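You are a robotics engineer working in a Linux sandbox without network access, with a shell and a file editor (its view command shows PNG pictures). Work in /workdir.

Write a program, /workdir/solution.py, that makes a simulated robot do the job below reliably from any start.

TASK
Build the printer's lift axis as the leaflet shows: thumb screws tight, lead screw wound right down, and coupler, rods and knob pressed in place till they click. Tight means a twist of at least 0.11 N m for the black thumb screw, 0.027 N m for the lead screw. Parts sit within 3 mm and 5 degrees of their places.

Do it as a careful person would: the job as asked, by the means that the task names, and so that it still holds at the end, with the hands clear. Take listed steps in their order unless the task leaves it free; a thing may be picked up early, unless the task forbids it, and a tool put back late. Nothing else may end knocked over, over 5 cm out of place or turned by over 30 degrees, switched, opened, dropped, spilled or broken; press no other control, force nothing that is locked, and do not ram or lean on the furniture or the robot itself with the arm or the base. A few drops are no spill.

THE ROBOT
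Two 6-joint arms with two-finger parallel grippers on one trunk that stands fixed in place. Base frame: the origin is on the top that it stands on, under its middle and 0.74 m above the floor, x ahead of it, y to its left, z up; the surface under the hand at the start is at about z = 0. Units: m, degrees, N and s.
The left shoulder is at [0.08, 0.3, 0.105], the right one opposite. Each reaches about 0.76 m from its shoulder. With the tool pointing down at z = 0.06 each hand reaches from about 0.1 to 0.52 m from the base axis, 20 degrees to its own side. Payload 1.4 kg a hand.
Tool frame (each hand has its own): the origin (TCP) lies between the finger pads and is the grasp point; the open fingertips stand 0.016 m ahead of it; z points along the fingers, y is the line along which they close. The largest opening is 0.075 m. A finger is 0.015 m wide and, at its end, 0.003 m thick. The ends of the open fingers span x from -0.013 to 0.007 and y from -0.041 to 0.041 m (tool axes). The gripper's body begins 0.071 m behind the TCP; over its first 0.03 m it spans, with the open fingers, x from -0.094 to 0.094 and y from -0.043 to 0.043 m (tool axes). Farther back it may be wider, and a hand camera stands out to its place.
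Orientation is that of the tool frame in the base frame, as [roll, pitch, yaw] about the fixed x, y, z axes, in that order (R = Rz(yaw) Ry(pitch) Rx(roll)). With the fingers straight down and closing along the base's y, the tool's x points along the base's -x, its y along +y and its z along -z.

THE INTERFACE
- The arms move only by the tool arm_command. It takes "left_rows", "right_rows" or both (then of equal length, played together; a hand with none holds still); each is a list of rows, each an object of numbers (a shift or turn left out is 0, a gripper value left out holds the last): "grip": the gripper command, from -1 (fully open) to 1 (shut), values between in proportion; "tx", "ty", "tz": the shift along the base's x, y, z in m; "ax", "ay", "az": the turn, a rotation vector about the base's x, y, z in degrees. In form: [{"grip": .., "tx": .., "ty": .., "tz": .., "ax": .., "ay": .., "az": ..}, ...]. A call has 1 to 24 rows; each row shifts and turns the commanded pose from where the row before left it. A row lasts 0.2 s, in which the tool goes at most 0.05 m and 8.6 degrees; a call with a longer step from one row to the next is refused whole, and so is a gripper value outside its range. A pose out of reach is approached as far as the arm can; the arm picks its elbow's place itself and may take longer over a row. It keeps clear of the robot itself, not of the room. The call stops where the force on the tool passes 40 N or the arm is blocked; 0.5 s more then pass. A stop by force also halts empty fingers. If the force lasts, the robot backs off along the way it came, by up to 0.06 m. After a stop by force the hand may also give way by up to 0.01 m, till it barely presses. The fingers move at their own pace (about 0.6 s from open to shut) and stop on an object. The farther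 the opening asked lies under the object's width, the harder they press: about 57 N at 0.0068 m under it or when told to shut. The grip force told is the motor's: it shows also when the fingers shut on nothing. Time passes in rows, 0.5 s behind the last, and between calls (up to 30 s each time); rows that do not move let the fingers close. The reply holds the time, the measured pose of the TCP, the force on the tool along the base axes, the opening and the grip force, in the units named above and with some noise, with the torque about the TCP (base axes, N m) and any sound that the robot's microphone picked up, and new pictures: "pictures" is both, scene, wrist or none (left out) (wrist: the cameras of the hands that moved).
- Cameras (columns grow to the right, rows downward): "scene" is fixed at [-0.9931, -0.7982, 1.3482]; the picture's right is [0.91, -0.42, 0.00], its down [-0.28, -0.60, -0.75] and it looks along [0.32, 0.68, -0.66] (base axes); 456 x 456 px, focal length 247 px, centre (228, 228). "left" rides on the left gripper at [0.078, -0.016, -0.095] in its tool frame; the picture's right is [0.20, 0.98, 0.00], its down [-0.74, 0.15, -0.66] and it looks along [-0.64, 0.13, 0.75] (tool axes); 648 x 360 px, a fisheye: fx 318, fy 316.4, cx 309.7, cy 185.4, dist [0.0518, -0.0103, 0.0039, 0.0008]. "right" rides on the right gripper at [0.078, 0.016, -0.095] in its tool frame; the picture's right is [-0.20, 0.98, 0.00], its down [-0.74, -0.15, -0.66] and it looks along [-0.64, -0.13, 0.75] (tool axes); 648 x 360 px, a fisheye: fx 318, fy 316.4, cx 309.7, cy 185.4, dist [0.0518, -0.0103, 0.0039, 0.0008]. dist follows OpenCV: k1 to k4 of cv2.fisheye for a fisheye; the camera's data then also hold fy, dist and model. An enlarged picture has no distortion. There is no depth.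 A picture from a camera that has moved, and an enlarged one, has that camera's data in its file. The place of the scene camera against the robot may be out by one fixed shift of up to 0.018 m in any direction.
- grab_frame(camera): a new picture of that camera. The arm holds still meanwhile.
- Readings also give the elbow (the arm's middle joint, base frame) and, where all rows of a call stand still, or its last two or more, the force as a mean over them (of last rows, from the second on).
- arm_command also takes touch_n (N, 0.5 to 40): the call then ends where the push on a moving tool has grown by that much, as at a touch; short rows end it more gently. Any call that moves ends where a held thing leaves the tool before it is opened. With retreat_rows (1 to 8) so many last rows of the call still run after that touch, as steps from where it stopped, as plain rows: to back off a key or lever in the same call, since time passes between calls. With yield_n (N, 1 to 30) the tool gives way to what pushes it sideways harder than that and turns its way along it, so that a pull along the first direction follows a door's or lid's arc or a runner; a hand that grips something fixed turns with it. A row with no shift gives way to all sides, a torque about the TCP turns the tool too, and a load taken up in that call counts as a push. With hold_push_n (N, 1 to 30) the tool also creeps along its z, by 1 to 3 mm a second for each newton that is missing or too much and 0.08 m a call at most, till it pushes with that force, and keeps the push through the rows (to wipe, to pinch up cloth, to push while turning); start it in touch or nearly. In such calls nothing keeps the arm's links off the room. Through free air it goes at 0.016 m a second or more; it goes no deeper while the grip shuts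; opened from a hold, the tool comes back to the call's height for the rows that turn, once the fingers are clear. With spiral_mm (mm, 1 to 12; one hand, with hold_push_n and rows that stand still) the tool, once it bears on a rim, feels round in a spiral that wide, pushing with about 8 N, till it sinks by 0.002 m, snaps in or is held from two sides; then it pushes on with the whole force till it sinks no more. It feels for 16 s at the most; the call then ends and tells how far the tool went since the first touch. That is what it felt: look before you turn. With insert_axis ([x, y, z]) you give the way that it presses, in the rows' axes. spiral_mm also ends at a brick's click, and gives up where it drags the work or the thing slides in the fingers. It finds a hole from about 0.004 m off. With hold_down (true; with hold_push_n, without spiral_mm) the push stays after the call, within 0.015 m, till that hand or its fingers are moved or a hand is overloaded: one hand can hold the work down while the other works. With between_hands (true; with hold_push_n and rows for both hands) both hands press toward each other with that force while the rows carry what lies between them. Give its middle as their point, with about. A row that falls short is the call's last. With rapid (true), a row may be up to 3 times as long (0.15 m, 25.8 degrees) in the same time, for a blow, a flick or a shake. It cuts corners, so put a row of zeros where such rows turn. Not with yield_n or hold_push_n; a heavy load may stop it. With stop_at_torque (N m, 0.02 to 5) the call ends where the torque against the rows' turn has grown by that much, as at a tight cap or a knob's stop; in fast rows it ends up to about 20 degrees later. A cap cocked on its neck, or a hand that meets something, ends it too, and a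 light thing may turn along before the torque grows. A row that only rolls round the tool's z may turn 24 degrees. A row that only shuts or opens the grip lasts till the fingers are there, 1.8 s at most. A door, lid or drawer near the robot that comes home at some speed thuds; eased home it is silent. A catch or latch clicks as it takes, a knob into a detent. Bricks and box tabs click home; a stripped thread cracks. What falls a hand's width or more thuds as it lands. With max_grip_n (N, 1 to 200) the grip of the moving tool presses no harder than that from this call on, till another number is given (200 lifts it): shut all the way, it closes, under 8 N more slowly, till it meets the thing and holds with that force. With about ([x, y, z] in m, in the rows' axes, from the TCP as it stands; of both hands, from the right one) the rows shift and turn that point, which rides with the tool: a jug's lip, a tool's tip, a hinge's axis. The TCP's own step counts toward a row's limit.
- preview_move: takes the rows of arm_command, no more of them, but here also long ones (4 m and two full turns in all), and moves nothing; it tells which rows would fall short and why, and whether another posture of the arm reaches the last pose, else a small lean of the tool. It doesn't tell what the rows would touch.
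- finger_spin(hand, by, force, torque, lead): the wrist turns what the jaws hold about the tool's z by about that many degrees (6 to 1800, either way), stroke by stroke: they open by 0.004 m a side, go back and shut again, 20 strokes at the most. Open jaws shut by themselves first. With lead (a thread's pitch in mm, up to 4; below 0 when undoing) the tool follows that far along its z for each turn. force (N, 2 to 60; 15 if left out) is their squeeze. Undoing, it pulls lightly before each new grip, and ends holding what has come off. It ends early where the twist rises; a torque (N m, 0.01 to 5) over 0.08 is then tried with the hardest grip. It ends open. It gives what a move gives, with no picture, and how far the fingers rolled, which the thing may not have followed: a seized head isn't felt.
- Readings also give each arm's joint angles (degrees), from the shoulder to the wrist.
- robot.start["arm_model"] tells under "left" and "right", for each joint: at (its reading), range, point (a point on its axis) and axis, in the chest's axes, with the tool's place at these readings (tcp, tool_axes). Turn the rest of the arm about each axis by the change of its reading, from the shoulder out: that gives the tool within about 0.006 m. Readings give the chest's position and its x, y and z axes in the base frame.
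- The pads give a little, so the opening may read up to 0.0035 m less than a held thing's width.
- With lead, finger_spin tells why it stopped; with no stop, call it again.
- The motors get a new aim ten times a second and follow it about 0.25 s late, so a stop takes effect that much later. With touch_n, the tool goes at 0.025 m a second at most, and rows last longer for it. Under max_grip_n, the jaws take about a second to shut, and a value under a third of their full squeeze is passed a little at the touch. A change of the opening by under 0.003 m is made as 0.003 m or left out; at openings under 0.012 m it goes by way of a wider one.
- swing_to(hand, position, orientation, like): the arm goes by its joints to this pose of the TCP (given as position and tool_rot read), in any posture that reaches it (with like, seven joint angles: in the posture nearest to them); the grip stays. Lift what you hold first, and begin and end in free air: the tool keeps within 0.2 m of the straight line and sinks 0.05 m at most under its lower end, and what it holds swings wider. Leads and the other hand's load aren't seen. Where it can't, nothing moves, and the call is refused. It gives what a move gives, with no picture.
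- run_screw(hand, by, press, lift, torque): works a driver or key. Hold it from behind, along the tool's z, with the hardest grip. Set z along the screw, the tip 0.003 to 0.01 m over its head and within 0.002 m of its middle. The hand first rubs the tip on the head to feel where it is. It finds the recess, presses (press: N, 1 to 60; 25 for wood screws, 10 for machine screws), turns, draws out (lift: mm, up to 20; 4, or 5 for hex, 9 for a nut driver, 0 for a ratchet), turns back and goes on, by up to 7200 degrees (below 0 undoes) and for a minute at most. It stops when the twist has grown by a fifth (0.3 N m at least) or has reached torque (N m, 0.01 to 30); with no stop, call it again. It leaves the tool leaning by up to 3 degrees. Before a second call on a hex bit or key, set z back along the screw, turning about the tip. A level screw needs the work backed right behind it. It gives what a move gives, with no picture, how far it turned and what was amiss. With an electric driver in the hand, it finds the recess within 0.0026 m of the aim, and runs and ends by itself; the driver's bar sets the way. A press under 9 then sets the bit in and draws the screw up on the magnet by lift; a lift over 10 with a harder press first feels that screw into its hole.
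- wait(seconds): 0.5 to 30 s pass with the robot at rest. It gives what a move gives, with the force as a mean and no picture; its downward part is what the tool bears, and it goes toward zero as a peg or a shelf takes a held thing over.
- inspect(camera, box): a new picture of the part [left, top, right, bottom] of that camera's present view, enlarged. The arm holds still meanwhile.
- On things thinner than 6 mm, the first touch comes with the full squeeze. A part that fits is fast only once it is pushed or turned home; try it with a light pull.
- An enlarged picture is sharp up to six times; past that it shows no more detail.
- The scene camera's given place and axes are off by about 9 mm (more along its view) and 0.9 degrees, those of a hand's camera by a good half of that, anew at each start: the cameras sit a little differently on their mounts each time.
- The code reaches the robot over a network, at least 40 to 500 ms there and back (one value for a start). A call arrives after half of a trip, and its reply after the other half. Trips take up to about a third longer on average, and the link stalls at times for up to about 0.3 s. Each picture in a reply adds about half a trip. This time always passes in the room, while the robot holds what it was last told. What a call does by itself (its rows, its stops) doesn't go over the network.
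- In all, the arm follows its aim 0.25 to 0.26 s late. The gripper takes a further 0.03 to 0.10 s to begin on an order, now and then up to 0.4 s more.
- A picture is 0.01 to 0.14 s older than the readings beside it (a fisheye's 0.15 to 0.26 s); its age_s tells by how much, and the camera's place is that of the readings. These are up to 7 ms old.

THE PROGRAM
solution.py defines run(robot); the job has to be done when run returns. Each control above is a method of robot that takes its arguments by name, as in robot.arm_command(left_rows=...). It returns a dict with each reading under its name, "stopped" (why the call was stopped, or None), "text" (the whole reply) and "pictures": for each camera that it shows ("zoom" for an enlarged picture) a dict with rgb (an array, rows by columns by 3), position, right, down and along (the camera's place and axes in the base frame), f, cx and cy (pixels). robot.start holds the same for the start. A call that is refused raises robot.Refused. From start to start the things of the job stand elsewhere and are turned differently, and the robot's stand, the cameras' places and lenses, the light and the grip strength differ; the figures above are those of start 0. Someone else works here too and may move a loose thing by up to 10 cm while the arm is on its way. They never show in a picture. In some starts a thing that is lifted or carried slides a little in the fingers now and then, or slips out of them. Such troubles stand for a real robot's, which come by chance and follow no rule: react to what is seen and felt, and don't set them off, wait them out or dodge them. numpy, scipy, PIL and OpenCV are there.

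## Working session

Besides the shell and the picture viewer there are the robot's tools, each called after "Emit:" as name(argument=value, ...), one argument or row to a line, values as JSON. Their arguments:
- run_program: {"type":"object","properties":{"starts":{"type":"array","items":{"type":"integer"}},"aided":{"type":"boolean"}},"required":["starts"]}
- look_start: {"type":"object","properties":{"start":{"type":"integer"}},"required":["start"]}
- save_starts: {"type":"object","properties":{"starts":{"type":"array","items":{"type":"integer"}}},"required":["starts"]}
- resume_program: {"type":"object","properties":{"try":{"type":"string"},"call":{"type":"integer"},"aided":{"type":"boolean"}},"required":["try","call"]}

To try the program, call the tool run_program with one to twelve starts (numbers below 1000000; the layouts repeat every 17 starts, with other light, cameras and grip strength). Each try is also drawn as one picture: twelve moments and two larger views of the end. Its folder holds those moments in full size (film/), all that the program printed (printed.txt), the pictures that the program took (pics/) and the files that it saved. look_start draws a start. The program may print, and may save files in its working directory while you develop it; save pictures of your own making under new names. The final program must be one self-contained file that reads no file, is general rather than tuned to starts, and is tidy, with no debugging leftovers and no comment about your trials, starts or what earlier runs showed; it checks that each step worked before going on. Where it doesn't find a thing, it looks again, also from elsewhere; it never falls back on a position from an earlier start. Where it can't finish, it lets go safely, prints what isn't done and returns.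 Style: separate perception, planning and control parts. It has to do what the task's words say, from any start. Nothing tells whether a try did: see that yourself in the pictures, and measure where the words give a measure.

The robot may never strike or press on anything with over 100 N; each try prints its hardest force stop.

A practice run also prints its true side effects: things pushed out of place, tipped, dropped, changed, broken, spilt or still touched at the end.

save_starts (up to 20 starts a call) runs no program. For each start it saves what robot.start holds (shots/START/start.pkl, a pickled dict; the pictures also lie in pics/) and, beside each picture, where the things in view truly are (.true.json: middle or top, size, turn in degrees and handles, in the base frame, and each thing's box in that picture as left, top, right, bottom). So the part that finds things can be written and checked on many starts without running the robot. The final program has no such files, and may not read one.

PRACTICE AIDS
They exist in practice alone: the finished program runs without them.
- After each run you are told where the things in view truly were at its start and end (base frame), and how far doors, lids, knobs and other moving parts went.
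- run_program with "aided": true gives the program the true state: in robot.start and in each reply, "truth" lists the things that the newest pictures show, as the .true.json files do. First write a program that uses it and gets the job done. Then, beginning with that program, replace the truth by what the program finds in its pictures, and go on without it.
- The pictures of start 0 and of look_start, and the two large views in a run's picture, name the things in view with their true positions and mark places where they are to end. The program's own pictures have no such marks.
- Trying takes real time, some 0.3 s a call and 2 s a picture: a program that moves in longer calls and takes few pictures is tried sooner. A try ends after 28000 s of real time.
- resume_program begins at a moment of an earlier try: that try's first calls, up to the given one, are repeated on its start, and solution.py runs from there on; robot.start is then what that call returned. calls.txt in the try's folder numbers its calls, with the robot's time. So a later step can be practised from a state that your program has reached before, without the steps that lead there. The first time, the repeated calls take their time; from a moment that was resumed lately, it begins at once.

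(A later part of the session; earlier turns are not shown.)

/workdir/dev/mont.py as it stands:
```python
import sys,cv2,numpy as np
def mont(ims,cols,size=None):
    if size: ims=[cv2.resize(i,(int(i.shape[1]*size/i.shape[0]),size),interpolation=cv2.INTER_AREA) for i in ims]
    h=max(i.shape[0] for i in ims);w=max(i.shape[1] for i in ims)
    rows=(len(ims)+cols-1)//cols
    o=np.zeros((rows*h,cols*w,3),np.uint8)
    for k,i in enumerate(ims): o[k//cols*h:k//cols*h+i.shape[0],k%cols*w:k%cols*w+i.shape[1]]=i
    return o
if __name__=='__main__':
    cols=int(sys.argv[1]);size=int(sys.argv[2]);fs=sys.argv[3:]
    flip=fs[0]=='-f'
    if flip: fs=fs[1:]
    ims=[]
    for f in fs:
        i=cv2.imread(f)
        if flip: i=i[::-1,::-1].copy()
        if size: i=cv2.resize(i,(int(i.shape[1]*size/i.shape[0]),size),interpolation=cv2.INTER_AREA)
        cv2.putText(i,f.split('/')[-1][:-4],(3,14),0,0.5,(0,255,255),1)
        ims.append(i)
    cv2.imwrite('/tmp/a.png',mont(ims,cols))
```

```bash
cd /workdir/dev; cat src/i_skills*
```

```text
# Joint angles of the left arm, high above everything, from which its camera sees its side of the table.
SURVEY_POSTURES = np.array([[-24, -14, 93, 79, 15, -52], [-52, -26, 101, 77, 27, -58], [-28, 4, 68, 67, 28, -107],
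                            [10, -30, 96, 77, 11, -71], [45, -35, 113, 75, 43, -101], [65, -5, 99, 71, 37, -105],
                            [52, -1, 77, 83, -11, 103], [10, -36, 96, 82, -32, 105]], float)
PARKED = np.array([42.0, -26, 100, 78, 0, 0])
UNSEEN = [Block(shift(0.3, 0, 0.09), (1, 1, 0.09)), Block(shift(0.68, 0, 0.14), (0.3, 1, 0.135))]
PECKS = [(0, 0), (0, 0)] + [(radius * np.cos(a), radius * np.sin(a)) for radius in (1.3 * MM, 2.4 * MM)
                            for a in np.radians([0, 180, 90, 270]) + radius / MM]


def mirrored(hand, q):
    return q * [SIDE[hand], 1, 1, 1, SIDE[hand], SIDE[hand]]


class Hands:
    """What the two arms can do with the parts."""

    def __init__(self, link, belief, eyes, planner):
        self.link, self.belief, self.eyes, self.planner = link, belief, eyes, planner
        self.arms, self.hold = {hand: Arm(link, belief, hand) for hand in HANDS}, {}

    # ---- Getting about

    def travel(self, hand, q, berth=0.018):
        arm = self.arms[hand]
        space = self.planner.space(hand)
        for share in (1.0, 0.55, 0.25):
            route = space.route(arm.joints(), q, share * berth)
            if route is not None:
                for posture in route:
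                    arm.follow([posture], min(1.0, 2 * share), rest=int(np.array_equal(posture, q)))
                return
        raise NoWay(f'the {hand} arm finds no free way')

    def rise(self, hand):
        """Lifts a hand from where it stands at the start, clear of what may be between its fingers."""
        arm = self.arms[hand]
        start = arm.pose()
        x, y = start[:2, 3]
        for place, tilt, pace in (((x, y, 0.14), 3, 0.5), ((x - 0.01, y, 0.23), 23, 1), ((min(x, 0.26), y, 0.23), 23, 1)):
            arm.glide(shift(*place) @ turn(Y, -tilt) @ frame(start[:3, :3]), pace=pace, rest=0)

    def assume(self, hand, posture):
        """Goes high above the table to a posture that is given for the left arm."""
        offsets = self.belief.errors[hand][0]
        q = np.clip(mirrored(hand, posture), LOWEST + offsets + 3, HIGHEST + offsets - 3)
        if np.abs(q - self.arms[hand].joints()).max() > 6:
            self.travel(hand, q, 0.025)

    def park(self, hand):
        self.assume(hand, PARKED)

    def approach(self, hand, poses):
        """Goes to the first of these tool poses, with the other arm out of the way of them all."""
        q = self.belief.solve(hand, np.array(poses))
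        if np.isnan(q).any():
            raise Setback('a pose is out of reach')
        mine, other = self.planner.body(hand, q), self.planner.body(OTHER[hand])
        if (cdist(mine[0], other[0]) - mine[1][:, None] - other[1]).min() < 0.04:
            self.park(OTHER[hand])
        try:
            self.travel(hand, q[0])
        except NoWay:
            self.park(OTHER[hand])
            self.travel(hand, q[0])

    def take_post(self, hand, postures, costs):
        """Goes to the best of some postures that can be reached; tells whether there was one."""
        for best in np.argsort(costs)[:4]:
            if self.planner.space(hand).route(self.arms[hand].joints(), postures[best]) is not None:
                self.travel(hand, postures[best])
                return True
        return False

    def watch(self, hand, target, others_postures, along=None):
        """Points a hand's camera at a spot, clear of where the other arm will work; tells whether it could."""
        self.open_wide(hand)
        for way in (along, None) if along is not None else (None,):
            if self.take_post(hand, *self.planner.lookouts(hand, target, (0.22, 0.28, 0.35, 0.43), (20, 32, 45, 58), others_postures, along=way)):
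                self.open_wide(hand)
                return True
        return False

    # ---- Taking and leaving

    def open_to(self, hand, opening):
        if abs(self.arms[hand].opening() - opening) > 0.0025:
            self.arms[hand].grip(opening, 200)

    def open_wide(self, hand):
        """Gets empty fingers out of their camera's view, if there is room."""
        if self.planner.space(hand, opening=FULL_OPENING).clearance(self.arms[hand].joints())[0] > 0.008:
            self.open_to(hand, FULL_OPENING)

    def take(self, name, move):
        self.grasp(name, move)
        arm = self.arms[move.hand]
        arm.carry(WEIGHTS.get(kind_of(name), 0.2))
        arm.glide(moved(arm.pose(), lift_for(name) * Z), pace=0.4)

    def grasp(self, name, move):
        hand, arm = move.hand, self.arms[move.hand]
        self.belief.reframe(name, move.spin)
        planned = self.belief.pose(name) @ move.grasp
        self.approach(hand, [move.hold.backed(planned), planned])
        self.open_to(hand, move.hold.width + move.hold.spare)
        if not self.eyes.track([hand], name, resting_doubts(name, self.belief.pose(name))):
            raise Missing(name)
        goal = self.belief.pose(name) @ move.grasp
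        if norm(goal[:3, 3] - planned[:3, 3]) > 0.008 or angle_between(goal[:3, 1], planned[:3, 1]) > 10:
            raise Setback(f'the {name} has moved')
        arm.glide(move.hold.backed(goal, 0.35), PINCH)
        if self.eyes.track([hand], name, resting_doubts(name, self.belief.pose(name))[:1]) is False:
            raise Missing(name)
        self.close_on(hand, name, move.hold, move.grasp)

    def close_on(self, hand, name, hold, grasp):
        arm, goal = self.arms[hand], self.belief.pose(name) @ grasp
        arm.glide(goal, PINCH, pace=0.3)
        arm.settle(goal, PINCH, 0.0007)
        arm.grip(0.0, 200)
        TRACE('gripped', name=name, w=arm.opening(), miss=(arm.miss(goal, PINCH) * 1e3).round(1))
        self.hold[hand] = hold
        if not self.holds(hand):
            self.open_to(hand, hold.width + hold.spare)
            raise Missing(name)
        self.belief.hang(name, hand)
        self.belief.loosen(name, carried(grasp, spread([0.5, 2, 0.3], [2, 1, 2], PINCH)))
        self.belief.constrain(hand, name, inverse(grasp), np.linalg.inv(carried(grasp, spread([99, 0.25, 99], [0.3, 99, 0.3], PINCH))))

    def holds(self, hand):
        return -0.0045 < self.arms[hand].opening() - self.hold[hand].width < 0.002

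    def let_go(self, hand, name, seat):
        arm = self.arms[hand]
        arm.grip(self.hold[hand].width + SPARE_TO_LEAVE, 200)
        self.belief.hang(name, seat.parent)
        arm.carry(0.0)
        arm.glide(self.hold[hand].backed(arm.pose()))


class NoWay(Setback):
    """An arm is hemmed in."""


class Missing(Setback):
    """A part is not where it was thought to be."""

    def __init__(self, name):
        super().__init__(f'the {name} is not where it was')
        self.name = name


def resting_doubts(name, pose):
    """By how much a part at rest may have shifted and turned about the vertical: a little, and more."""
    if symmetry_of(name) or is_lying(pose):
        turns = np.array([0.02, 0.02, 1.0])
    else:
        turns = np.array([0.5, 0.5, 0.02]) if kind_of(name) in ('rod', 'lead screw', 'screw') else np.full(3, 0.02)
    level = inverse(pose) @ frame(origin=apply(pose, heart_of(name)))
    return [carried(level, spread([size, size, 0.05], turns * size)) for size in (1.0, 6.0)]


class Fitting:
    """Brings one held part onto its seat, watched by both cameras."""

    def __init__(self, hands, hand, name, seat, in_place=False):
        self.hands, self.belief, self.eyes, self.link = hands, hands.belief, hands.eyes, hands.link
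        self.hand, self.arm, self.name, self.seat = hand, hands.arms[hand], name, seat
        self.grasp, self.offset, self.cameras = inverse(self.belief.local[name]), np.zeros(3), [hand]
        if in_place:
            pose = self.belief.relative(seat.parent, name)[0]
            self.goal, self.lowest = seat.pose @ turn(Z, yaw_of(inverse(seat.pose) @ pose)), 0.0
            return
        cost, spins, heights = hands.planner.leaving(hand, name, seat, hands.hold[hand], self.grasp[None])
        if not np.isfinite(cost[0]):
            raise Setback(f'the {name} cannot reach its place in this grasp')
        self.goal, self.lowest = seat.pose @ spins[0], heights[0]

    def place(self):
        """The pose that the part is to have: its seat, shifted as its guides are."""
        pose = self.belief.pose(self.seat.parent) @ self.goal
        strays = [self.belief.pose(guide)[:3, :] @ np.r_[top_of(guide), 1]
                  - apply(self.belief.pose('foot') @ SEATS[guide].pose, top_of(guide)) for guide in self.seat.guides]
        return moved(pose, np.mean(strays, 0) * [1, 1, 0]) if strays else pose

    def tool(self, height):
        return moved(self.place(), self.offset + height * Z) @ inverse(self.belief.local[self.name])

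    def tip(self):
        return self.belief.local[self.name][:3, 3]

    def height(self):
        return self.belief.pose(self.name)[2, 3] - self.place()[2, 3]

    def go(self, height, pace=0.4, **options):
        reply = self.arm.glide(self.tool(height), self.tip(), pace, **options)
        if not self.hands.holds(self.hand):
            raise Missing(self.name)
        return reply

    def arrive(self):
        stations = [self.tool(height) for height in (self.seat.top + HOVER, self.lowest)]
        stations.append(self.hands.hold[self.hand].backed(stations[-1]))
        target = self.place()[:3, 3] + (self.seat.top + 0.006) * Z
        along = stations[0][:3, 1] if is_long(self.name) else None
        if self.seat.parent == 'foot' and self.hands.watch(OTHER[self.hand], target, self.belief.solve(self.hand, np.array(stations)), along):
            self.cameras.append(OTHER[self.hand])
        self.hands.approach(self.hand, stations)

    def look(self):
        if self.seat.parent == 'foot':
            if self.eyes.track(self.cameras[::-1], 'foot', resting_doubts('foot', np.eye(4))) is False:
                raise Missing('foot')
        for guide in self.seat.guides:
            self.eyes.track(self.cameras, guide, [spread([0.2, 0.2, 0.05], [0.1, 0.1, 0.3 * bool(symmetry_of(guide))])])
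        slides = [carried(self.grasp, spread(np.array([1, 0.2, 1]) * size, np.array([0.2, 2, 0.2]) * size, PINCH)) for size in (0.7, 4)]
        self.eyes.track(self.cameras[::-1] if is_long(self.name) else self.cameras, self.name, slides)

    def enter(self, entry):
        """Feels the part past a narrow place."""
        depth = min(0.006, entry - self.lowest + 0.003)
        for attempt, offset in enumerate(PECKS):
            if attempt:
                self.go(entry + 0.005)
            if attempt < 2 and entry == self.seat.top or attempt == 1:
                self.look()
            self.offset = np.r_[offset, 0.0]
            self.go(entry + 0.004)
            miss = self.arm.settle(self.tool(entry + 0.002), self.tip())
            if miss > 0.005:
                break
            self.go(entry - depth, 0.12, push=0.0)
            TRACE('enter', name=self.name, attempt=attempt, miss=miss * 1e3, past=(entry - self.height()) * 1e3, F=self.link.force(self.hand))
            if self.height() < entry - min(0.003, entry - self.lowest - 0.001):
                return
        self.go(self.seat.top + HOVER)
        raise Setback(f'the {self.name} does not go in')

    def lower(self):
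        for entry in self.seat.entries:
            if entry > self.lowest:
                self.enter(entry)
        floor = max(self.lowest, self.seat.rest)
        self.go(floor + 0.002, 0.3, push=0.0)
        self.go(floor - 0.002 * (self.lowest <= self.seat.rest), 0.15, push=0.0)
        TRACE('lowered', name=self.name, height=self.height() * 1e3, floor=floor * 1e3, F=self.link.force(self.hand))

    def press(self):
        """Pushes harder step by step till the part clicks."""
        clicks = self.link.clicks
        for push in np.arange(4, min(34, strongest_push(self.hand, self.arm.joints())), 3):
            reply = self.go(self.height(), 0.25, push=push, rest=2)
            TRACE('press', push=push, height=self.height() * 1e3, F=self.link.force(self.hand), lat=(self.arm.miss(self.tool(0), self.tip())[:2] * 1e3).round(1))
            if self.link.clicks > clicks or reply['stopped']:
                break
        self.go(self.height(), 0.4, push=0.0)
        return self.link.clicks > clicks


class Winding:
    """Turns a screw home stroke by stroke."""

    def __init__(self, hands, name, seat):
        self.hands, self.belief, self.eyes, self.link = hands, hands.belief, hands.eyes, hands.link
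        self.name, self.seat, self.thread = name, seat, seat.thread
        plan = hands.planner.strokes(name, seat)
        if plan is None:
            raise Setback(f'no hand can turn the {name}')
        self.hand, self.grasp, self.angles, self.door = plan
        self.arm, self.cameras = hands.arms[self.hand], [self.hand]
        self.opening = self.thread.hold.width + self.thread.hold.spare
        hands.hold[self.hand] = self.thread.hold

    def height(self):
        return self.belief.local[self.name][2, 3] - self.seat.pose[2, 3]

    def tool(self, angle, sunk=0.0):
        above = max(0.0, self.height() - self.thread.follow) + sunk
        pinch = apply(self.grasp, PINCH)[2] * Z
        return frame(origin=apply(self.belief.pose(self.name), pinch - above * Z) - pinch) @ turn(Z, angle) @ self.grasp

    def angle(self):
        middle = self.angles.mean()
        return middle + wrap(yaw_of(self.arm.pose() @ inverse(self.grasp)) - middle)

    def arrive(self):
        stations = [self.thread.hold.backed(self.tool(self.door))] + [self.tool(angle) for angle in self.angles[::3]]
        target = apply(self.tool(self.door), PINCH)
        if self.hands.watch(OTHER[self.hand], target, self.belief.solve(self.hand, np.array(stations))):
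            self.cameras.append(OTHER[self.hand])
        self.hands.approach(self.hand, stations)
        self.hands.open_to(self.hand, self.opening)
        self.look()
        self.arm.glide(self.tool(self.door), PINCH)

    def look(self):
        if self.eyes.track(self.cameras, 'foot', resting_doubts('foot', np.eye(4))) is False:
            raise Missing('foot')
        doubts = [spread([0.15, 0.15, size], [0.2, 0.2, 0.01]) for size in (0.6, 4.0)]
        if self.eyes.track(self.cameras, self.name, doubts) is False:
            raise Missing(self.name)

    def arc(self, end):
        start = self.angle()
        return np.linspace(start, end, 2 + int(abs(end - start) / 10))[1:]

    def swing(self, end):
        self.arm.follow(self.arm.postures([self.tool(angle) for angle in self.arc(end)]))

    def stroke(self, limit):
        """Takes a new grip and turns till the stroke ends or the twist reaches a limit; gives the angle and whether it did."""
        self.arm.settle(self.tool(self.angles[0]), PINCH, 0.0008, 3)
        self.arm.grip(0.0, self.thread.squeeze)
        if not self.hands.holds(self.hand):
            self.arm.grip(self.opening, 200)
            raise Missing(self.name)
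        start, angles = self.angle(), self.arc(self.angles[-1])
        sinks = np.minimum(self.thread.pitch * (start - angles) / 360, max(0.0, self.height() + 0.001))
        reply = self.arm.follow(self.arm.postures([self.tool(*aim) for aim in zip(angles, sinks)]), 0.9, push=0.5, **({'stop_at_torque': limit} if limit else {}))
        turned = start - self.angle()
        self.belief.reframe(self.name, shift(z=-min(sinks[-1], self.thread.pitch * turned / 360)))
        TRACE('stroke', name=self.name, height=self.height() * 1e3, turned=turned, twist=self.link.readings[self.hand + '_moment'][2], F=self.link.force(self.hand), miss=(self.arm.miss(self.tool(self.angle()), PINCH) * 1e3).round(1))
        self.arm.glide(self.tool(self.angle() + 2), PINCH, push=0.0, rest=0)
        self.arm.grip(self.opening, 200)
        return turned, bool(reply['stopped'])

    def leave(self):
        self.swing(self.door)
        self.arm.glide(self.thread.hold.backed(self.arm.pose()))


def seat_at(x, y, z, yaw=0.0):
    return shift(x * MM, y * MM, z * MM) @ turn(Z, yaw)


THUMB_THREAD = Thread(0.8, Hold(17, (27,), spare=9), squeeze=45, twist=0.16, follow=6)
LEAD_THREAD = Thread(8, Hold(8, (128, 120, 112, 104), spare=14, way_out=SIDEWAYS), squeeze=30, twist=0.04)
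SEATS = {
    'motor': Seat(seat_at(0, 0, 8), [20]),
    'strap': Seat(seat_at(0, 0, 46, 90), [22, 2], ['motor']),
    'screw 1': Seat(seat_at(0, POST_Y, 36.7), [17.5], ['strap'], rest=5.3, fall=5, thread=THUMB_THREAD),
    'screw 2': Seat(seat_at(0, -POST_Y, 36.7), [17.5], ['strap'], rest=5.3, fall=5, thread=THUMB_THREAD),
    'coupler': Seat(seat_at(0, 0, 57.5), [10.5], ['motor'], rest=2, push=16),
    'rod 1': Seat(seat_at(ROD_X, 0, 8), [20], rest=2, push=20),
    'rod 2': Seat(seat_at(-ROD_X, 0, 8), [20], rest=2, push=20),
    'sleeve 1': Seat(seat_at(ROD_X, 0, 28), [150], ['rod 1'], fall=46),
    'sleeve 2': Seat(seat_at(-ROD_X, 0, 28), [150], ['rod 2'], fall=46),
    'carriage': Seat(seat_at(0, 0, 88), [90], ['rod 1', 'rod 2'], fall=46),
    'bushing 1': Seat(seat_at(ROD_X, 0, 89), [89, 15], ['rod 1'], fall=10),
    'bushing 2': Seat(seat_at(-ROD_X, 0, 89), [89, 15], ['rod 2'], fall=10),
    'lead screw': Seat(seat_at(0, 0, 70.5), [37.5], ['carriage'], rest=32, thread=LEAD_THREAD),
    'top block': Seat(seat_at(0, 0, 168), [37.5, 10], ['rod 1', 'rod 2', 'lead screw'], fall=5),
    'knob': Seat(seat_at(0, 0, 191), [14.5], ['lead screw'], rest=2, push=16),
}
```

```bash
cd /workdir/dev; cat src/j_find* src/j_job*; cat lib.py exp.py; cat lg; cat ed.py
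```

```text
# The parts that lie loose on the table, the larger ones first, and where the stand has a hole to fit each of the others.
LOOSE = ('stand', 'carriage', 'top block', 'strap', 'motor', 'knob', 'coupler', 'bushing 1', 'bushing 2', 'sleeve 1', 'sleeve 2')
RACKED = {'rod 1': seat_at(84, 0, 5), 'rod 2': seat_at(42, 0, 5), 'lead screw': seat_at(0, 0, 5),
          'screw 1': seat_at(-42, 0, 9.8), 'screw 2': seat_at(-84, 0, 9.8)}
LOOSE_IN_HOLE = spread([0.4, 0.4, 0.6], [1.3, 1.3, 0.01])


class Finder:
    """Finds the parts: roughly in wide pictures from several places, then exactly in a close one."""

    def __init__(self, hands):
        self.hands, self.belief, self.eyes, self.planner = hands, hands.belief, hands.eyes, hands.planner
        self.sightings = {hand: [] for hand in HANDS}

    def survey(self):
        """Learns the arms' errors, the places of all parts, and what else stands on the table."""
        for hand in HANDS:
            self.hands.rise(hand)
        shots = self.look_round()
        if 'foot' not in self.belief.local:
            shots += self.look_round(-12)
        if 'foot' not in self.belief.local:
            raise Setback('the foot is not to be seen')
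        for hand in HANDS:
            self.calibrate(hand, 4)
        table = TableMap(self.belief, shots, known=['foot'])
        for name in LOOSE:
            for pose in self.candidates(table, name)[:1]:
                self.belief.put(name, 'base', pose, spread(5, 5))
        tall = [Block(self.belief.pose(name), (0.11, 0.022, 0.18)) for name in self.belief.parts() if name == 'stand']
        self.planner.clutter = [Clutter(TableMap(self.belief, shots, known=self.belief.parts())), *tall]
        for hand in HANDS:
            self.calibrate(hand, 8)
        table = TableMap(self.belief, shots, known=['foot'])
        for name in sorted(set(LOOSE) & set(self.belief.parts()), key=lambda name: -self.belief.pose(name)[1, 3]):
            self.find_among(name, self.candidates(table, name, self.belief.pose(name)[:3, 3]))
        self.empty_stand()
        for again in (False, True):
            if again and not set(SEATS) <= set(self.belief.local):
                shots = self.look_round()
                table = TableMap(self.belief, shots, known=['foot'])
            for name in SEATS:
                if name not in self.belief.local:
                    self.find_among(name, self.candidates(table, name))
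        self.planner.clutter = [Clutter(TableMap(self.belief, shots, known=self.belief.parts()))]
        TRACE('survey', shots=shots)

    def look_round(self, turned=0):
        """Wide pictures of the whole table from high above it."""
        shots = []
        for hand in HANDS[::-1]:
            self.hands.park(OTHER[hand])
            if not self.sightings[hand]:
                self.eyes.measure_fingers(hand)
            for posture in SURVEY_POSTURES:
                self.hands.assume(hand, posture + [turned, 0, 0, 0, 0, 0])
                shots.append(self.eyes.shot(hand))
                if len(self.sightings[hand]) < 8:
                    self.sight_foot(hand, shots[-1].view)
        return shots

    def sight_foot(self, hand, view=None):
        if self.sightings[hand]:
            seen = self.eyes.measure(hand, 'foot', least_support=0.55)
        else:
            seen = self.eyes.spot_foot(hand, view or self.eyes.wide(hand))
        if seen:
            self.sightings[hand].append(self.belief.true_joints(hand))

    def calibrate(self, hand, count):
        """Looks at the foot from postures unlike those so far, till it has been seen so often."""
        target, tried = apply(self.belief.pose('foot'), 0.02 * Z), list(self.sightings[hand])
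        while len(self.sightings[hand]) < count and len(tried) < count + 6:
            self.hands.park(OTHER[hand])
            q, cost = self.planner.lookouts(hand, target, (0.2, 0.26, 0.32, 0.39, 0.46), (40, 52, 64, 76), berth=0.0295)
            if not self.hands.take_post(hand, q, cost - (cdist(q, tried).min(1) / 25 if tried else 0)):
                break
            tried.append(self.belief.true_joints(hand))
            self.sight_foot(hand)

    def candidates(self, table, name, near=None):
        """Poses at which the map suggests a part and nothing else is known; the kit lies round its foot."""
        near, blocks = self.belief.pose('foot')[:3, 3] if near is None else near, TRUNK + self.planner.parts(name)
        found = []
        for merit, pose in table.candidates(name):
            heart = apply(pose, heart_of(name))
            if min(block.distance(np.array([[*heart[:2], block.pose[2, 3]]]))[0] for block in blocks) > 0.004:
                found.append((0.5 * norm(heart - near) - merit, pose))
        return [pose for _, pose in sorted(found, key=lambda candidate: candidate[0])]

    def find_among(self, name, poses):
        """Looks closely at the likeliest of some poses, each from up to two places; true when the part is found."""
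        for pose in poses[:3]:
            heart, tried = apply(pose, heart_of(name)), []
            for _ in range(2):
                self.belief.put(name, 'base', pose, spread(5, 5))
                hand = self.view_of(heart, tried, (0.17, 0.21, 0.26, 0.32) if reach_of(name) < 0.1 else (0.28, 0.34))
                self.belief.put(name, 'base', on_table(*heart[:2], yaw_of(pose) * bool(symmetry_of(name))), spread([5, 5, 0.3], 0.05))
                before = self.belief.snapshot()
                if hand and self.eyes.identify(hand, name) and (name != 'coupler' or self.tell_ends(name)):
                    return True
                self.belief.go_back(before)
        self.belief.forget(name)
        return False

    def tell_ends(self, name):
        """Looks into the coupler's bore to tell which of its ends is which."""
        tried = []
        for _ in range(3):
            pose = self.belief.pose(name)
            hand = self.view_of(apply(pose, heart_of(name)), tried, (0.15, 0.19, 0.24, 0.3), (22, 32, 42, 54, 70), pose[:3, 2])
            if hand and self.eyes.track([hand], name, resting_doubts(name, pose)):
                as_thought = self.eyes.read_bore(hand, name)
                if as_thought is False:
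                    self.belief.reframe(name, end_for_end(name))
                if as_thought is not None:
                    return True
        return False

    def view_of(self, target, tried, distances, elevations=(42, 54, 66), along=None):
        """Points the handier camera at a spot from a place not yet tried; gives its hand."""
        for hand in sorted(HANDS, key=lambda hand: norm(target - shoulder(hand))):
            self.hands.park(OTHER[hand])
            q, cost = self.planner.lookouts(hand, target, distances, elevations, tried=tried, along=along)
            if self.hands.take_post(hand, q, cost):
                tried.append(self.belief.pose(camera_of(hand))[:3, 3])
                return hand
        return None

    def empty_stand(self):
        """Finds which parts stand in the stand's holes."""
        if 'stand' not in self.belief.local:
            return
        tried, unsure = [], list(RACKED)
        for _ in range(3):
            hand = self.view_of(apply(self.belief.pose('stand'), 0.1 * Z), tried, (0.28, 0.33, 0.38), (26, 34, 42),
                                self.belief.pose('stand')[:3, 1])
            stand = hand and self.belief.relative(camera_of(hand), 'stand')[0]
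            view = hand and self.eyes.close(hand, apply(stand, list(itertools.product((-0.115, 0.115), (-0.025, 0.025), (0, 0.18)))))
            if not view or not self.eyes.measure(hand, 'stand', view):
                continue
            if len(unsure) == len(RACKED):
                self.eyes.orient_stand(hand, view, [RACKED['rod 1'], RACKED['rod 2']])
            for name in list(unsure):
                self.belief.put(name, 'stand', RACKED[name], LOOSE_IN_HOLE)
                seen = self.eyes.measure(hand, name, view)
                if not seen:
                    self.belief.forget(name)
                if seen or seen is False and kind_of(name) == 'screw':
                    unsure.remove(name)
            if not unsure:
                break

    def search(self, name):
        """Finds a part again: first round the place where it was last, then all over the table."""
        last = apply(self.belief.pose(name), heart_of(name)) * [1, 1, 0] if name in self.belief.local else None
        self.belief.forget(name)
        clutter = self.planner.clutter
        try:
            for everywhere in (False, False, True) if last is not None else (True,):
                if everywhere:
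                    self.planner.clutter = clutter + [Block(shift(0.3, 0, 0), (1, 1, 0.065))]
                    shots = self.look_round()
                else:
                    self.planner.clutter = clutter + [Block(shift(*last), (0.14, 0.14, 0.065), True)]
                    shots, tried = [], []
                    for _ in range(3):
                        hand = self.view_of(last, tried, (0.28, 0.33), (50, 62, 74))
                        shots += [self.eyes.shot(hand)] if hand else []
                self.planner.clutter = clutter
                table = TableMap(self.belief, shots, known=self.belief.parts())
                poses = [pose for pose in self.candidates(table, name, last)
                         if clutter[0].distance(apply(pose, heart_of(name))[None] * [1, 1, 0])[0] > 0]
                if self.find_among(name, poses):
                    return
        finally:
            self.planner.clutter = clutter
        raise Setback(f'the {name} is not to be found')


# ======================================================================================
# The job
# ======================================================================================

class Job:
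    def __init__(self, link, belief, eyes, planner, hands):
        self.link, self.belief, self.eyes, self.planner, self.hands = link, belief, eyes, planner, hands
        self.finder = Finder(hands)

    def fetch(self, name):
        """Gets a part into a hand that can bring it to its seat; gives that hand."""
        for _ in range(3):
            move = self.planner.transfer(name, SEATS[name])
            if move is None:
                raise Setback(f'no hand can bring the {name} to its place')
            TRACE('move', name=name, hand=move.hand, cost=move.cost, tilt=180 - lean_of(move.grasp), pinch=apply(move.grasp, PINCH), relay=move.seat is not SEATS[name] and move.seat.pose[:3, 3].round(3).tolist())
            self.hands.take(name, move)
            if move.seat is SEATS[name]:
                return move.hand
            self.put(move.hand, name, move.seat)
        raise Setback(f'the {name} does not come into a good grasp')

    def put(self, hand, name, seat):
        fitting = Fitting(self.hands, hand, name, seat)
        fitting.arrive()
        if not len(seat.entries):
            fitting.look()
            fitting.go(0.006)
            fitting.arm.settle(fitting.tool(0.004), fitting.tip())
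        fitting.lower()
        clicked = seat.push and fitting.press()
        self.hands.let_go(hand, name, seat)
        if seat.parent == 'foot':
            self.belief.put(name, 'foot', moved(fitting.goal, seat.rest * (not clicked) * Z), spread([0.7, 0.7, 2], [1, 1, 1.0 * bool(symmetry_of(name)) + 0.01]))
            seen = self.eyes.track(fitting.cameras, name, [spread(0.01, 0.01)])
            TRACE('seated', name=name, seen=seen, off=(to_twist(inverse(fitting.goal) @ self.belief.local[name]) * [1e3, 1e3, 1e3, 57.3, 57.3, 57.3]).round(1))
            if seat.push and not clicked:
                self.press(name)
        else:
            self.belief.put(name, 'base', fitting.goal, resting_doubts(name, fitting.goal)[0] * 4)

    def press(self, name):
        seat = SEATS[name]
        move = self.planner.pressing(name, seat)
        TRACE('pressing', name=name, hand=move.hand, cost=move.cost, tilt=180 - lean_of(move.grasp), pinch=apply(move.grasp, PINCH))
        self.hands.grasp(name, move)
        fitting = Fitting(self.hands, move.hand, name, seat, in_place=True)
        clicked = fitting.press()
        self.hands.let_go(move.hand, name, seat)
        self.belief.put(name, 'foot', moved(fitting.goal, seat.rest * (not clicked) * Z), spread([0.7, 0.7, 2], [1, 1, 0.01]))
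        seen = self.eyes.track(fitting.cameras, name, [spread(0.01, 0.01)])
        TRACE('seated', name=name, clicked=clicked, seen=seen, off=(to_twist(inverse(fitting.goal) @ self.belief.local[name]) * [1e3, 1e3, 1e3, 57.3, 57.3, 57.3]).round(1))

    def wind(self, name, limit, strokes=40):
        winding = Winding(self.hands, name, SEATS[name])
        winding.arrive()
        stops = 0
        for count in range(strokes):
            winding.swing(winding.angles[0])
            if count % 3 == 2:
                winding.look()
            turned, stopped = winding.stroke(limit)
            stops = stops + 1 if stopped else 0
            if stops == 3:
                break
        winding.leave()
import glob as _g, os as _o, pickle, time, json, sys
for _f in sorted(_g.glob('/workdir/dev/src/*.py')):
    exec(compile(open(_f).read(), _f, 'exec'))
np.set_printoptions(precision=4, suppress=True, linewidth=200)
from mont import mont
def load(n): return pickle.load(open(_g.glob('/workdir/runs/%s*/log.pkl'%n)[0],'rb'))
def cam_pose(p): return frame(Rotation.from_matrix(np.array([p['right'],p['down'],p['along']]).T).as_matrix(),p['position'])
def tool_pose(s,h): return frame(Rotation.from_euler('xyz',s[h+'_tool_rot'],degrees=True).as_matrix(),s[h+'_position'])
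def tint0(rgb):
    t=tones_of(cv2.blur(rgb,(5,5)))[::4,::4].reshape(-1,3)
    m=(t[:,0]>0.05)&(t[:,0]<0.45)&(t[:,1]<-0.25)&(t[:,1]>-0.8)&(t[:,2]>3.8)
    return np.median(t[m,:2],0) if m.sum()>50 else np.array([0.22,-0.45])
def draw(img,view,outline,T,col=(0,255,0),k=1):
    for p in view.project(apply(T,outline.points)):
        if np.abs(p).max()<5000: cv2.circle(img,(int(round(((p[0]+.5)*k-.5)*8)),int(round(((p[1]+.5)*k-.5)*8))),8,col,-1,cv2.LINE_AA,3)
    return img
def show(ims,cols,size=None,flip=True,name='/tmp/a.png'):
    cv2.imwrite(name,mont([np.ascontiguousarray(i[::-1,::-1,::-1] if flip else i[...,::-1]) for i in ims],cols,size))
class Tracer:
    """dev only: text log + pickled fits"""
    def __init__(s): s.f=None; s.n=0; s.link=None; s.calls=0; s.keep=True; s.quiet=(); s.seen=[]
    def open(s): s.f=open('log.txt','w'); _o.makedirs('fits',exist_ok=True)
    def say(s,*a):
        if s.f: print('[%d %.0f]'%(s.calls,s.link.clock() if s.link else 0),*a,file=s.f,flush=True)
    def __call__(s,what,**k):
        if not s.f or what in s.quiet: return
        if what=='call':
            s.calls+=1;r=k['reply']
            s.last=r
            if 'truth' in r:
                s.truth=r['truth']
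                if s.truth: s.seen.append(s.truth)
            extra=[l for l in r.get('text','').splitlines() if not l.startswith(('clock','left_','right_','chest','left joints','right joints','stops so far','stopped in')) and k['control'] not in('inspect','grab_frame')]
            if extra or r.get('stopped'): s.say('  reply',k['control'],{a:b for a,b in k['arguments'].items() if 'rows' not in a},r.get('stopped'),extra)
        elif what=='settle':
            s.settles=getattr(s,'settles',[])+[k]
        elif what=='settled':
            if len(s.settles)>=5 and norm(s.settles[-1]['miss'])>1.0: s.say('SETTLE',[u['miss'].tolist() for u in s.settles],'dq',s.settles[-1]['dq'],'q',k['q'].round(),'F',k['F'])
            s.settles=[]
        elif what=='survey': pickle.dump(dict(shots=k['shots'],b=s.link.belief.__dict__,truth=s.seen),open('log.pkl','wb'))
        elif what=='fit':
            f=k['fit'];d=to_twist(inverse(k['guess'])@f.pose)*[1e3,1e3,1e3,57.3,57.3,57.3]
            s.say('fit#%d'%s.n,k['hand'],k['name'],'sup %.2f n %d surprise %.1f'%(f.support,f.samples,k['surprise']),'' if k['good'] else 'BAD',d.round(1))
            if s.keep:
                v=k['view'];px=lambda T:v.project(apply(T,k['outline_at'](T).points))
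                cv2.imwrite('fits/%d.jpg'%s.n,v.rgb[...,::-1],[cv2.IMWRITE_JPEG_QUALITY,97])
                pickle.dump(dict(name=k['name'],hand=k['hand'],guess=k['guess'],prior=k['prior'],pose=f.pose,info=f.information,sup=f.support,px=px(f.pose),px0=px(k['guess']),lens=(v.focal,v.centre,v.dist,v.table_tint),
                    around=[(n,inverse(s.link.belief.pose(camera_of(k['hand'])))@s.link.belief.pose(n)) for n in list(s.link.belief.local)+list(HANDS)],open={h:s.link.opening(h) for h in HANDS},cam=s.link.belief.pose(camera_of(k['hand'])),q=s.link.belief.reading[k['hand']],play=s.link.belief.play[k['hand']]),open('fits/%d.pkl'%s.n,'wb'))
            s.n+=1
        else: s.say(what,*['%s=%s'%(a,np.round(b,4) if isinstance(b,(np.ndarray,float)) else b) for a,b in k.items()])
TRACE=Tracer()
def rundir(n): return sorted(_g.glob('/workdir/runs/%s*'%n))[0]
def getfit(run,i):
    d=rundir(run);f=pickle.load(open(f'{d}/fits/{i}.pkl','rb'));rgb=cv2.imread(f'{d}/fits/{i}.jpg')[...,::-1];fo,c,dist,tint=f['lens']
    f['view']=View(dict(rgb=rgb,f=fo[0],fy=fo[1],cx=c[0]+.5,cy=c[1]+.5,dist=dist,model='fisheye' if dist is not None else ''),tint);return f
def fit_around(f):
    others=[(shape_of(n),T) for n,T in f['around'] if n!=f['name'] and kind_of(n) in SHAPES and norm(T[:3,3]-f['pose'][:3,3])<0.2]
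    return others,[(finger_bodies(f['open'][n]),T) for n,T in f['around'] if n in HANDS]
TRUE={'axis foot':'foot','lift motor':'motor','motor strap':'strap','black thumb screw':'screw','shaft coupler':'coupler','guide rod':'rod','stop sleeve':'sleeve','lift carriage':'carriage','brass bushing':'bushing','lead screw':'lead screw','top block':'top block','jog knob':'knob'}
"""dev helpers for aided experiments"""
from lib import *
class X_: pass
def setup(robot):
    TRACE.open();x=X_();x.belief=b=Belief();x.link=TRACE.link=Link(robot,b);x.eyes=Eyes(x.link,b);x.planner=Planner(x.link,b);x.hands=Hands(x.link,b,x.eyes,x.planner);x.arms=x.hands.arms;x.job=Job(x.link,b,x.eyes,x.planner,x.hands)
    return x
def layout_truth(s):
    import glob;u=[]
    for f in sorted(glob.glob('/workdir/shots/%d/pics/*.true.json'%(s%17))):
        d=json.load(open(f));d=d if isinstance(d,list) else d.get('things',d)
        u+=[t for t in d if not any(t['name']==v['name'] and norm(np.subtract(t['centre'],v['centre']))<0.005 for v in u)]
    return u
def all_truth():
    u=[]
    for d in TRACE.seen[::-1]:
        for k in set(t['name'] for t in d):
            have=[v for v in u if v['name']==k];most=2 if k in('black thumb screw','guide rod','stop sleeve','brass bushing','leaflet') else 1
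            for t in d:
                if t['name']==k and sum(v['name']==k for v in u)<most and not any(norm(np.subtract(t['centre'],v['centre']))<0.02 for v in have): u.append(t)
    return u
def true_pose(t):
    k=TRUE[t['name']];T=on_table(*t['centre'][:2],t['yaw']+90*(k=='strap'),t['centre'][2])@turn(Y,t['tilt'])
    return T@shift(*-middle_of(k))
def from_truth(x,truth):
    b=x.belief;x.planner.clutter=[]
    for t in truth:
        if t['name'] in TRUE:
            k=TRUE[t['name']];n=k
            if k in('screw','rod','sleeve','bushing'): n=k+(' 2' if k+' 1' in b.local else ' 1')
            if k=='foot' and k in b.local: continue
            T=true_pose(t)
            if t['tilt']==0 and k not in('rod','lead screw','screw'): T[2,3]=0
            b.put(n,'base',T,resting_doubts(n,T)[0]*6)
        elif t['name']=='leaflet': x.planner.clutter.append(Block(on_table(*t['centre'][:2],t['yaw'],t['centre'][2]),np.array(t['size'])/2))
        else: x.planner.clutter.append(Block(on_table(*t['centre'][:2],t['yaw'],t['centre'][2]),np.array(t['size'])/2))
    if not any(t['name']=='leaflet' for t in truth): x.planner.clutter.append(Block(shift(0.6,0.3,0.13),(0.1,0.45,0.135)))
    L=b.pose('lead screw');b.put('stand','base',on_table(L[0,3],L[1,3],90),spread([2,2,0.2],[0.1,0.1,0.5]))
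def lift(x):
    for h in HANDS:
        a=x.arms[h];p=a.pose()[:3,3]
        a.glide(shift(p[0],p[1],0.14)@turn(Y,-3)@frame(a.pose()[:3,:3]),rest=0);a.glide(shift(p[0]-0.01,p[1],0.23)@turn(Y,-20)@frame(a.pose()[:3,:3]),pace=1,rest=0)
        a.glide(shift(min(p[0],0.26),p[1],0.23)@frame(a.pose()[:3,:3]),pace=1,rest=0)
def calibrate(x,h,n=7):
    b=x.belief;x.eyes.measure_fingers(h)
    F=b.pose('foot')[:3,3]+[0,0,0.02];sp=x.planner.space(h)
    P=viewing_poses(b.local[camera_of(h)],F,[0.2,0.26,0.32],[40,50,60,70,80],np.arange(0,360,10),[14],[-25,0,25]);q,g=sp.postures(P,6)
    ok=(g>=0.0299)&(P[:,2,3]>0.115)&(P[:,0,3]<0.33);q=q[ok];P=P[ok];w=np.array([1,1,1,1,1,0.6])
    first=np.argmax(P[:,2,3]-0.001*np.linalg.norm(q-x.arms[h].joints(),axis=1));ch=[first]
    while len(ch)<n: ch.append(np.argmax(cdist(q*w,q[ch]*w).min(1)))
    order=[ch.pop(0)]
    while ch: order.append(ch.pop(int(np.argmin(cdist(q[[order[-1]]],q[ch])[0]))))
    for k,i in enumerate(order):
        x.hands.travel(h,q[i],0.028)
        if k==0:
            v=x.eyes.wide(h);T=b.relative(camera_of(h),'foot')[0]
            m=(likeness('teal',v.tones(cv2.blur(v.smooth,(3,3))))>0.5).astype(np.uint8);_,lab,stt,cen=cv2.connectedComponentsWithStats(m)
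            c0=v.project(apply(T,[0,0,0.02]));j=1+np.argmax(stt[1:,4]/(100+np.linalg.norm(cen[1:]-c0,axis=1)))
            G=frame(Rotation.from_rotvec(np.cross(v.rays(c0),v.rays(cen[j]))).as_matrix())@T
            b.constrain(camera_of(h),'foot',G,np.linalg.inv(spread(6,10)))
        x.eyes.measure(h,'foot')
    report(x,h)
def report(x,h):
    b=x.belief;TRACE.say(h,'errors',b.errors[h].round(2).tolist(),'mount',b.local[camera_of(h)][:3,3].round(4),'sd',np.sqrt(np.diag(b.relative('base',h)[2])).round(4))
def truth_of(x,name):
    p=apply(x.belief.pose(name),middle_of(name));c=[t for t in TRACE.truth if TRUE.get(t['name'])==kind_of(name)]
    if not c: return None
    t=min(c,key=lambda t:norm(t['centre']-p));return (t['centre'],t['yaw'],t['tilt'],'est',p.round(4).tolist(),round(yaw_of(x.belief.pose(name)),1),round(lean_of(x.belief.pose(name)),1))
def snap(x,h,name,tag):
    b=x.belief;T=b.relative(camera_of(h),name)[0];c=corners_of(shape_of(name));v=x.eyes.close(h,apply(T,c+0.012*np.sign(c-middle_of(name))))
    if v is not None: cv2.imwrite(tag+'.jpg',v.rgb[::-1,::-1,::-1])

def save(x,name):
    r=x.link.robot;x.link.robot=None;pickle.dump((x,TRACE.calls),open(name+'.ck','wb'));x.link.robot=r;TRACE.say('CHECKPOINT',name,TRACE.calls)
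def restore(robot,run,name):
    TRACE.open();x,TRACE.calls=pickle.load(open(rundir(run)+'/'+name+'.ck','rb'));x.link.robot=robot;x.hands.__dict__.setdefault('hold',{});TRACE.link=x.link;TRACE.truth=robot.start.get('truth',[])
    return x
def guarded(f):
    import traceback
    def run(robot):
        try: f(robot)
        except Exception: TRACE.say('CRASH',traceback.format_exc());print(traceback.format_exc()[-300:])
    return run
def steps(x,names):
    for n in names:
        for k in range(3):
            try:
                if n not in x.belief.local: raise Missing(n)
                h=x.belief.parent[n] if x.belief.parent[n] in HANDS else x.job.fetch(n);break
            except Missing as e: TRACE.say('MISSING',e);x.job.finder.search(n)
            except Setback as e: TRACE.say('SETBACK',e)
        else: raise Setback('gave up')
        save(x,'held '+n)
        x.job.put(h,n,SEATS[n]);TRACE.say('truth',n,truth_of(x,n),truth_of(x,'foot'))
        save(x,n)
def compare(x):
    b=x.belief;tr=all_truth();out=[]
    for n in b.parts():
        p=apply(b.pose(n),middle_of(n));c=[t for t in tr if TRUE.get(t['name'])==kind_of(n)]
        if c: t=min(c,key=lambda t:norm(t['centre']-p));out.append('%s %s %d/%d'%(n,((p-t['centre'])*1e3).round().astype(int).tolist(),lean_of(b.pose(n)),t['tilt']))
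    TRACE.say('COMPARE',' | '.join(out),'ABSENT',[n for n in SEATS if n not in b.local])
#!/bin/bash
# lg RUN [from-regex] : log without good fits
f=$(ls -d /workdir/runs/$1* | head -1)/log.txt
awk -v r="${2:-.}" '$0~r{p=1} p' $f | grep -vE "^ +[~^]+$|^Traceback|^  File .*(exp|solution).py" | awk '!/fit#/ || /BAD/' | cut -c1-${W:-230}
def path(f): return '/workdir/dev/'+(f if '/' in f or not f[1]=='_' else 'src/'+f)+('' if f.endswith('.py') else '.py')
def sub(f,*pairs):
    p=path(f);s=open(p).read()
    for a,b in zip(pairs[::2],pairs[1::2]):
        assert s.count(a)==1,(s.count(a),a)
        s=s.replace(a,b)
    open(p,'w').write(s)
def cut(f,a,b,new):
    p=path(f);s=open(p).read()
    assert s.count(a)==1,(s.count(a),a)
    i=s.index(a);j=s.index(b,i+1) if b else len(s);open(p,'w').write(s[:i]+new+s[j:])
```

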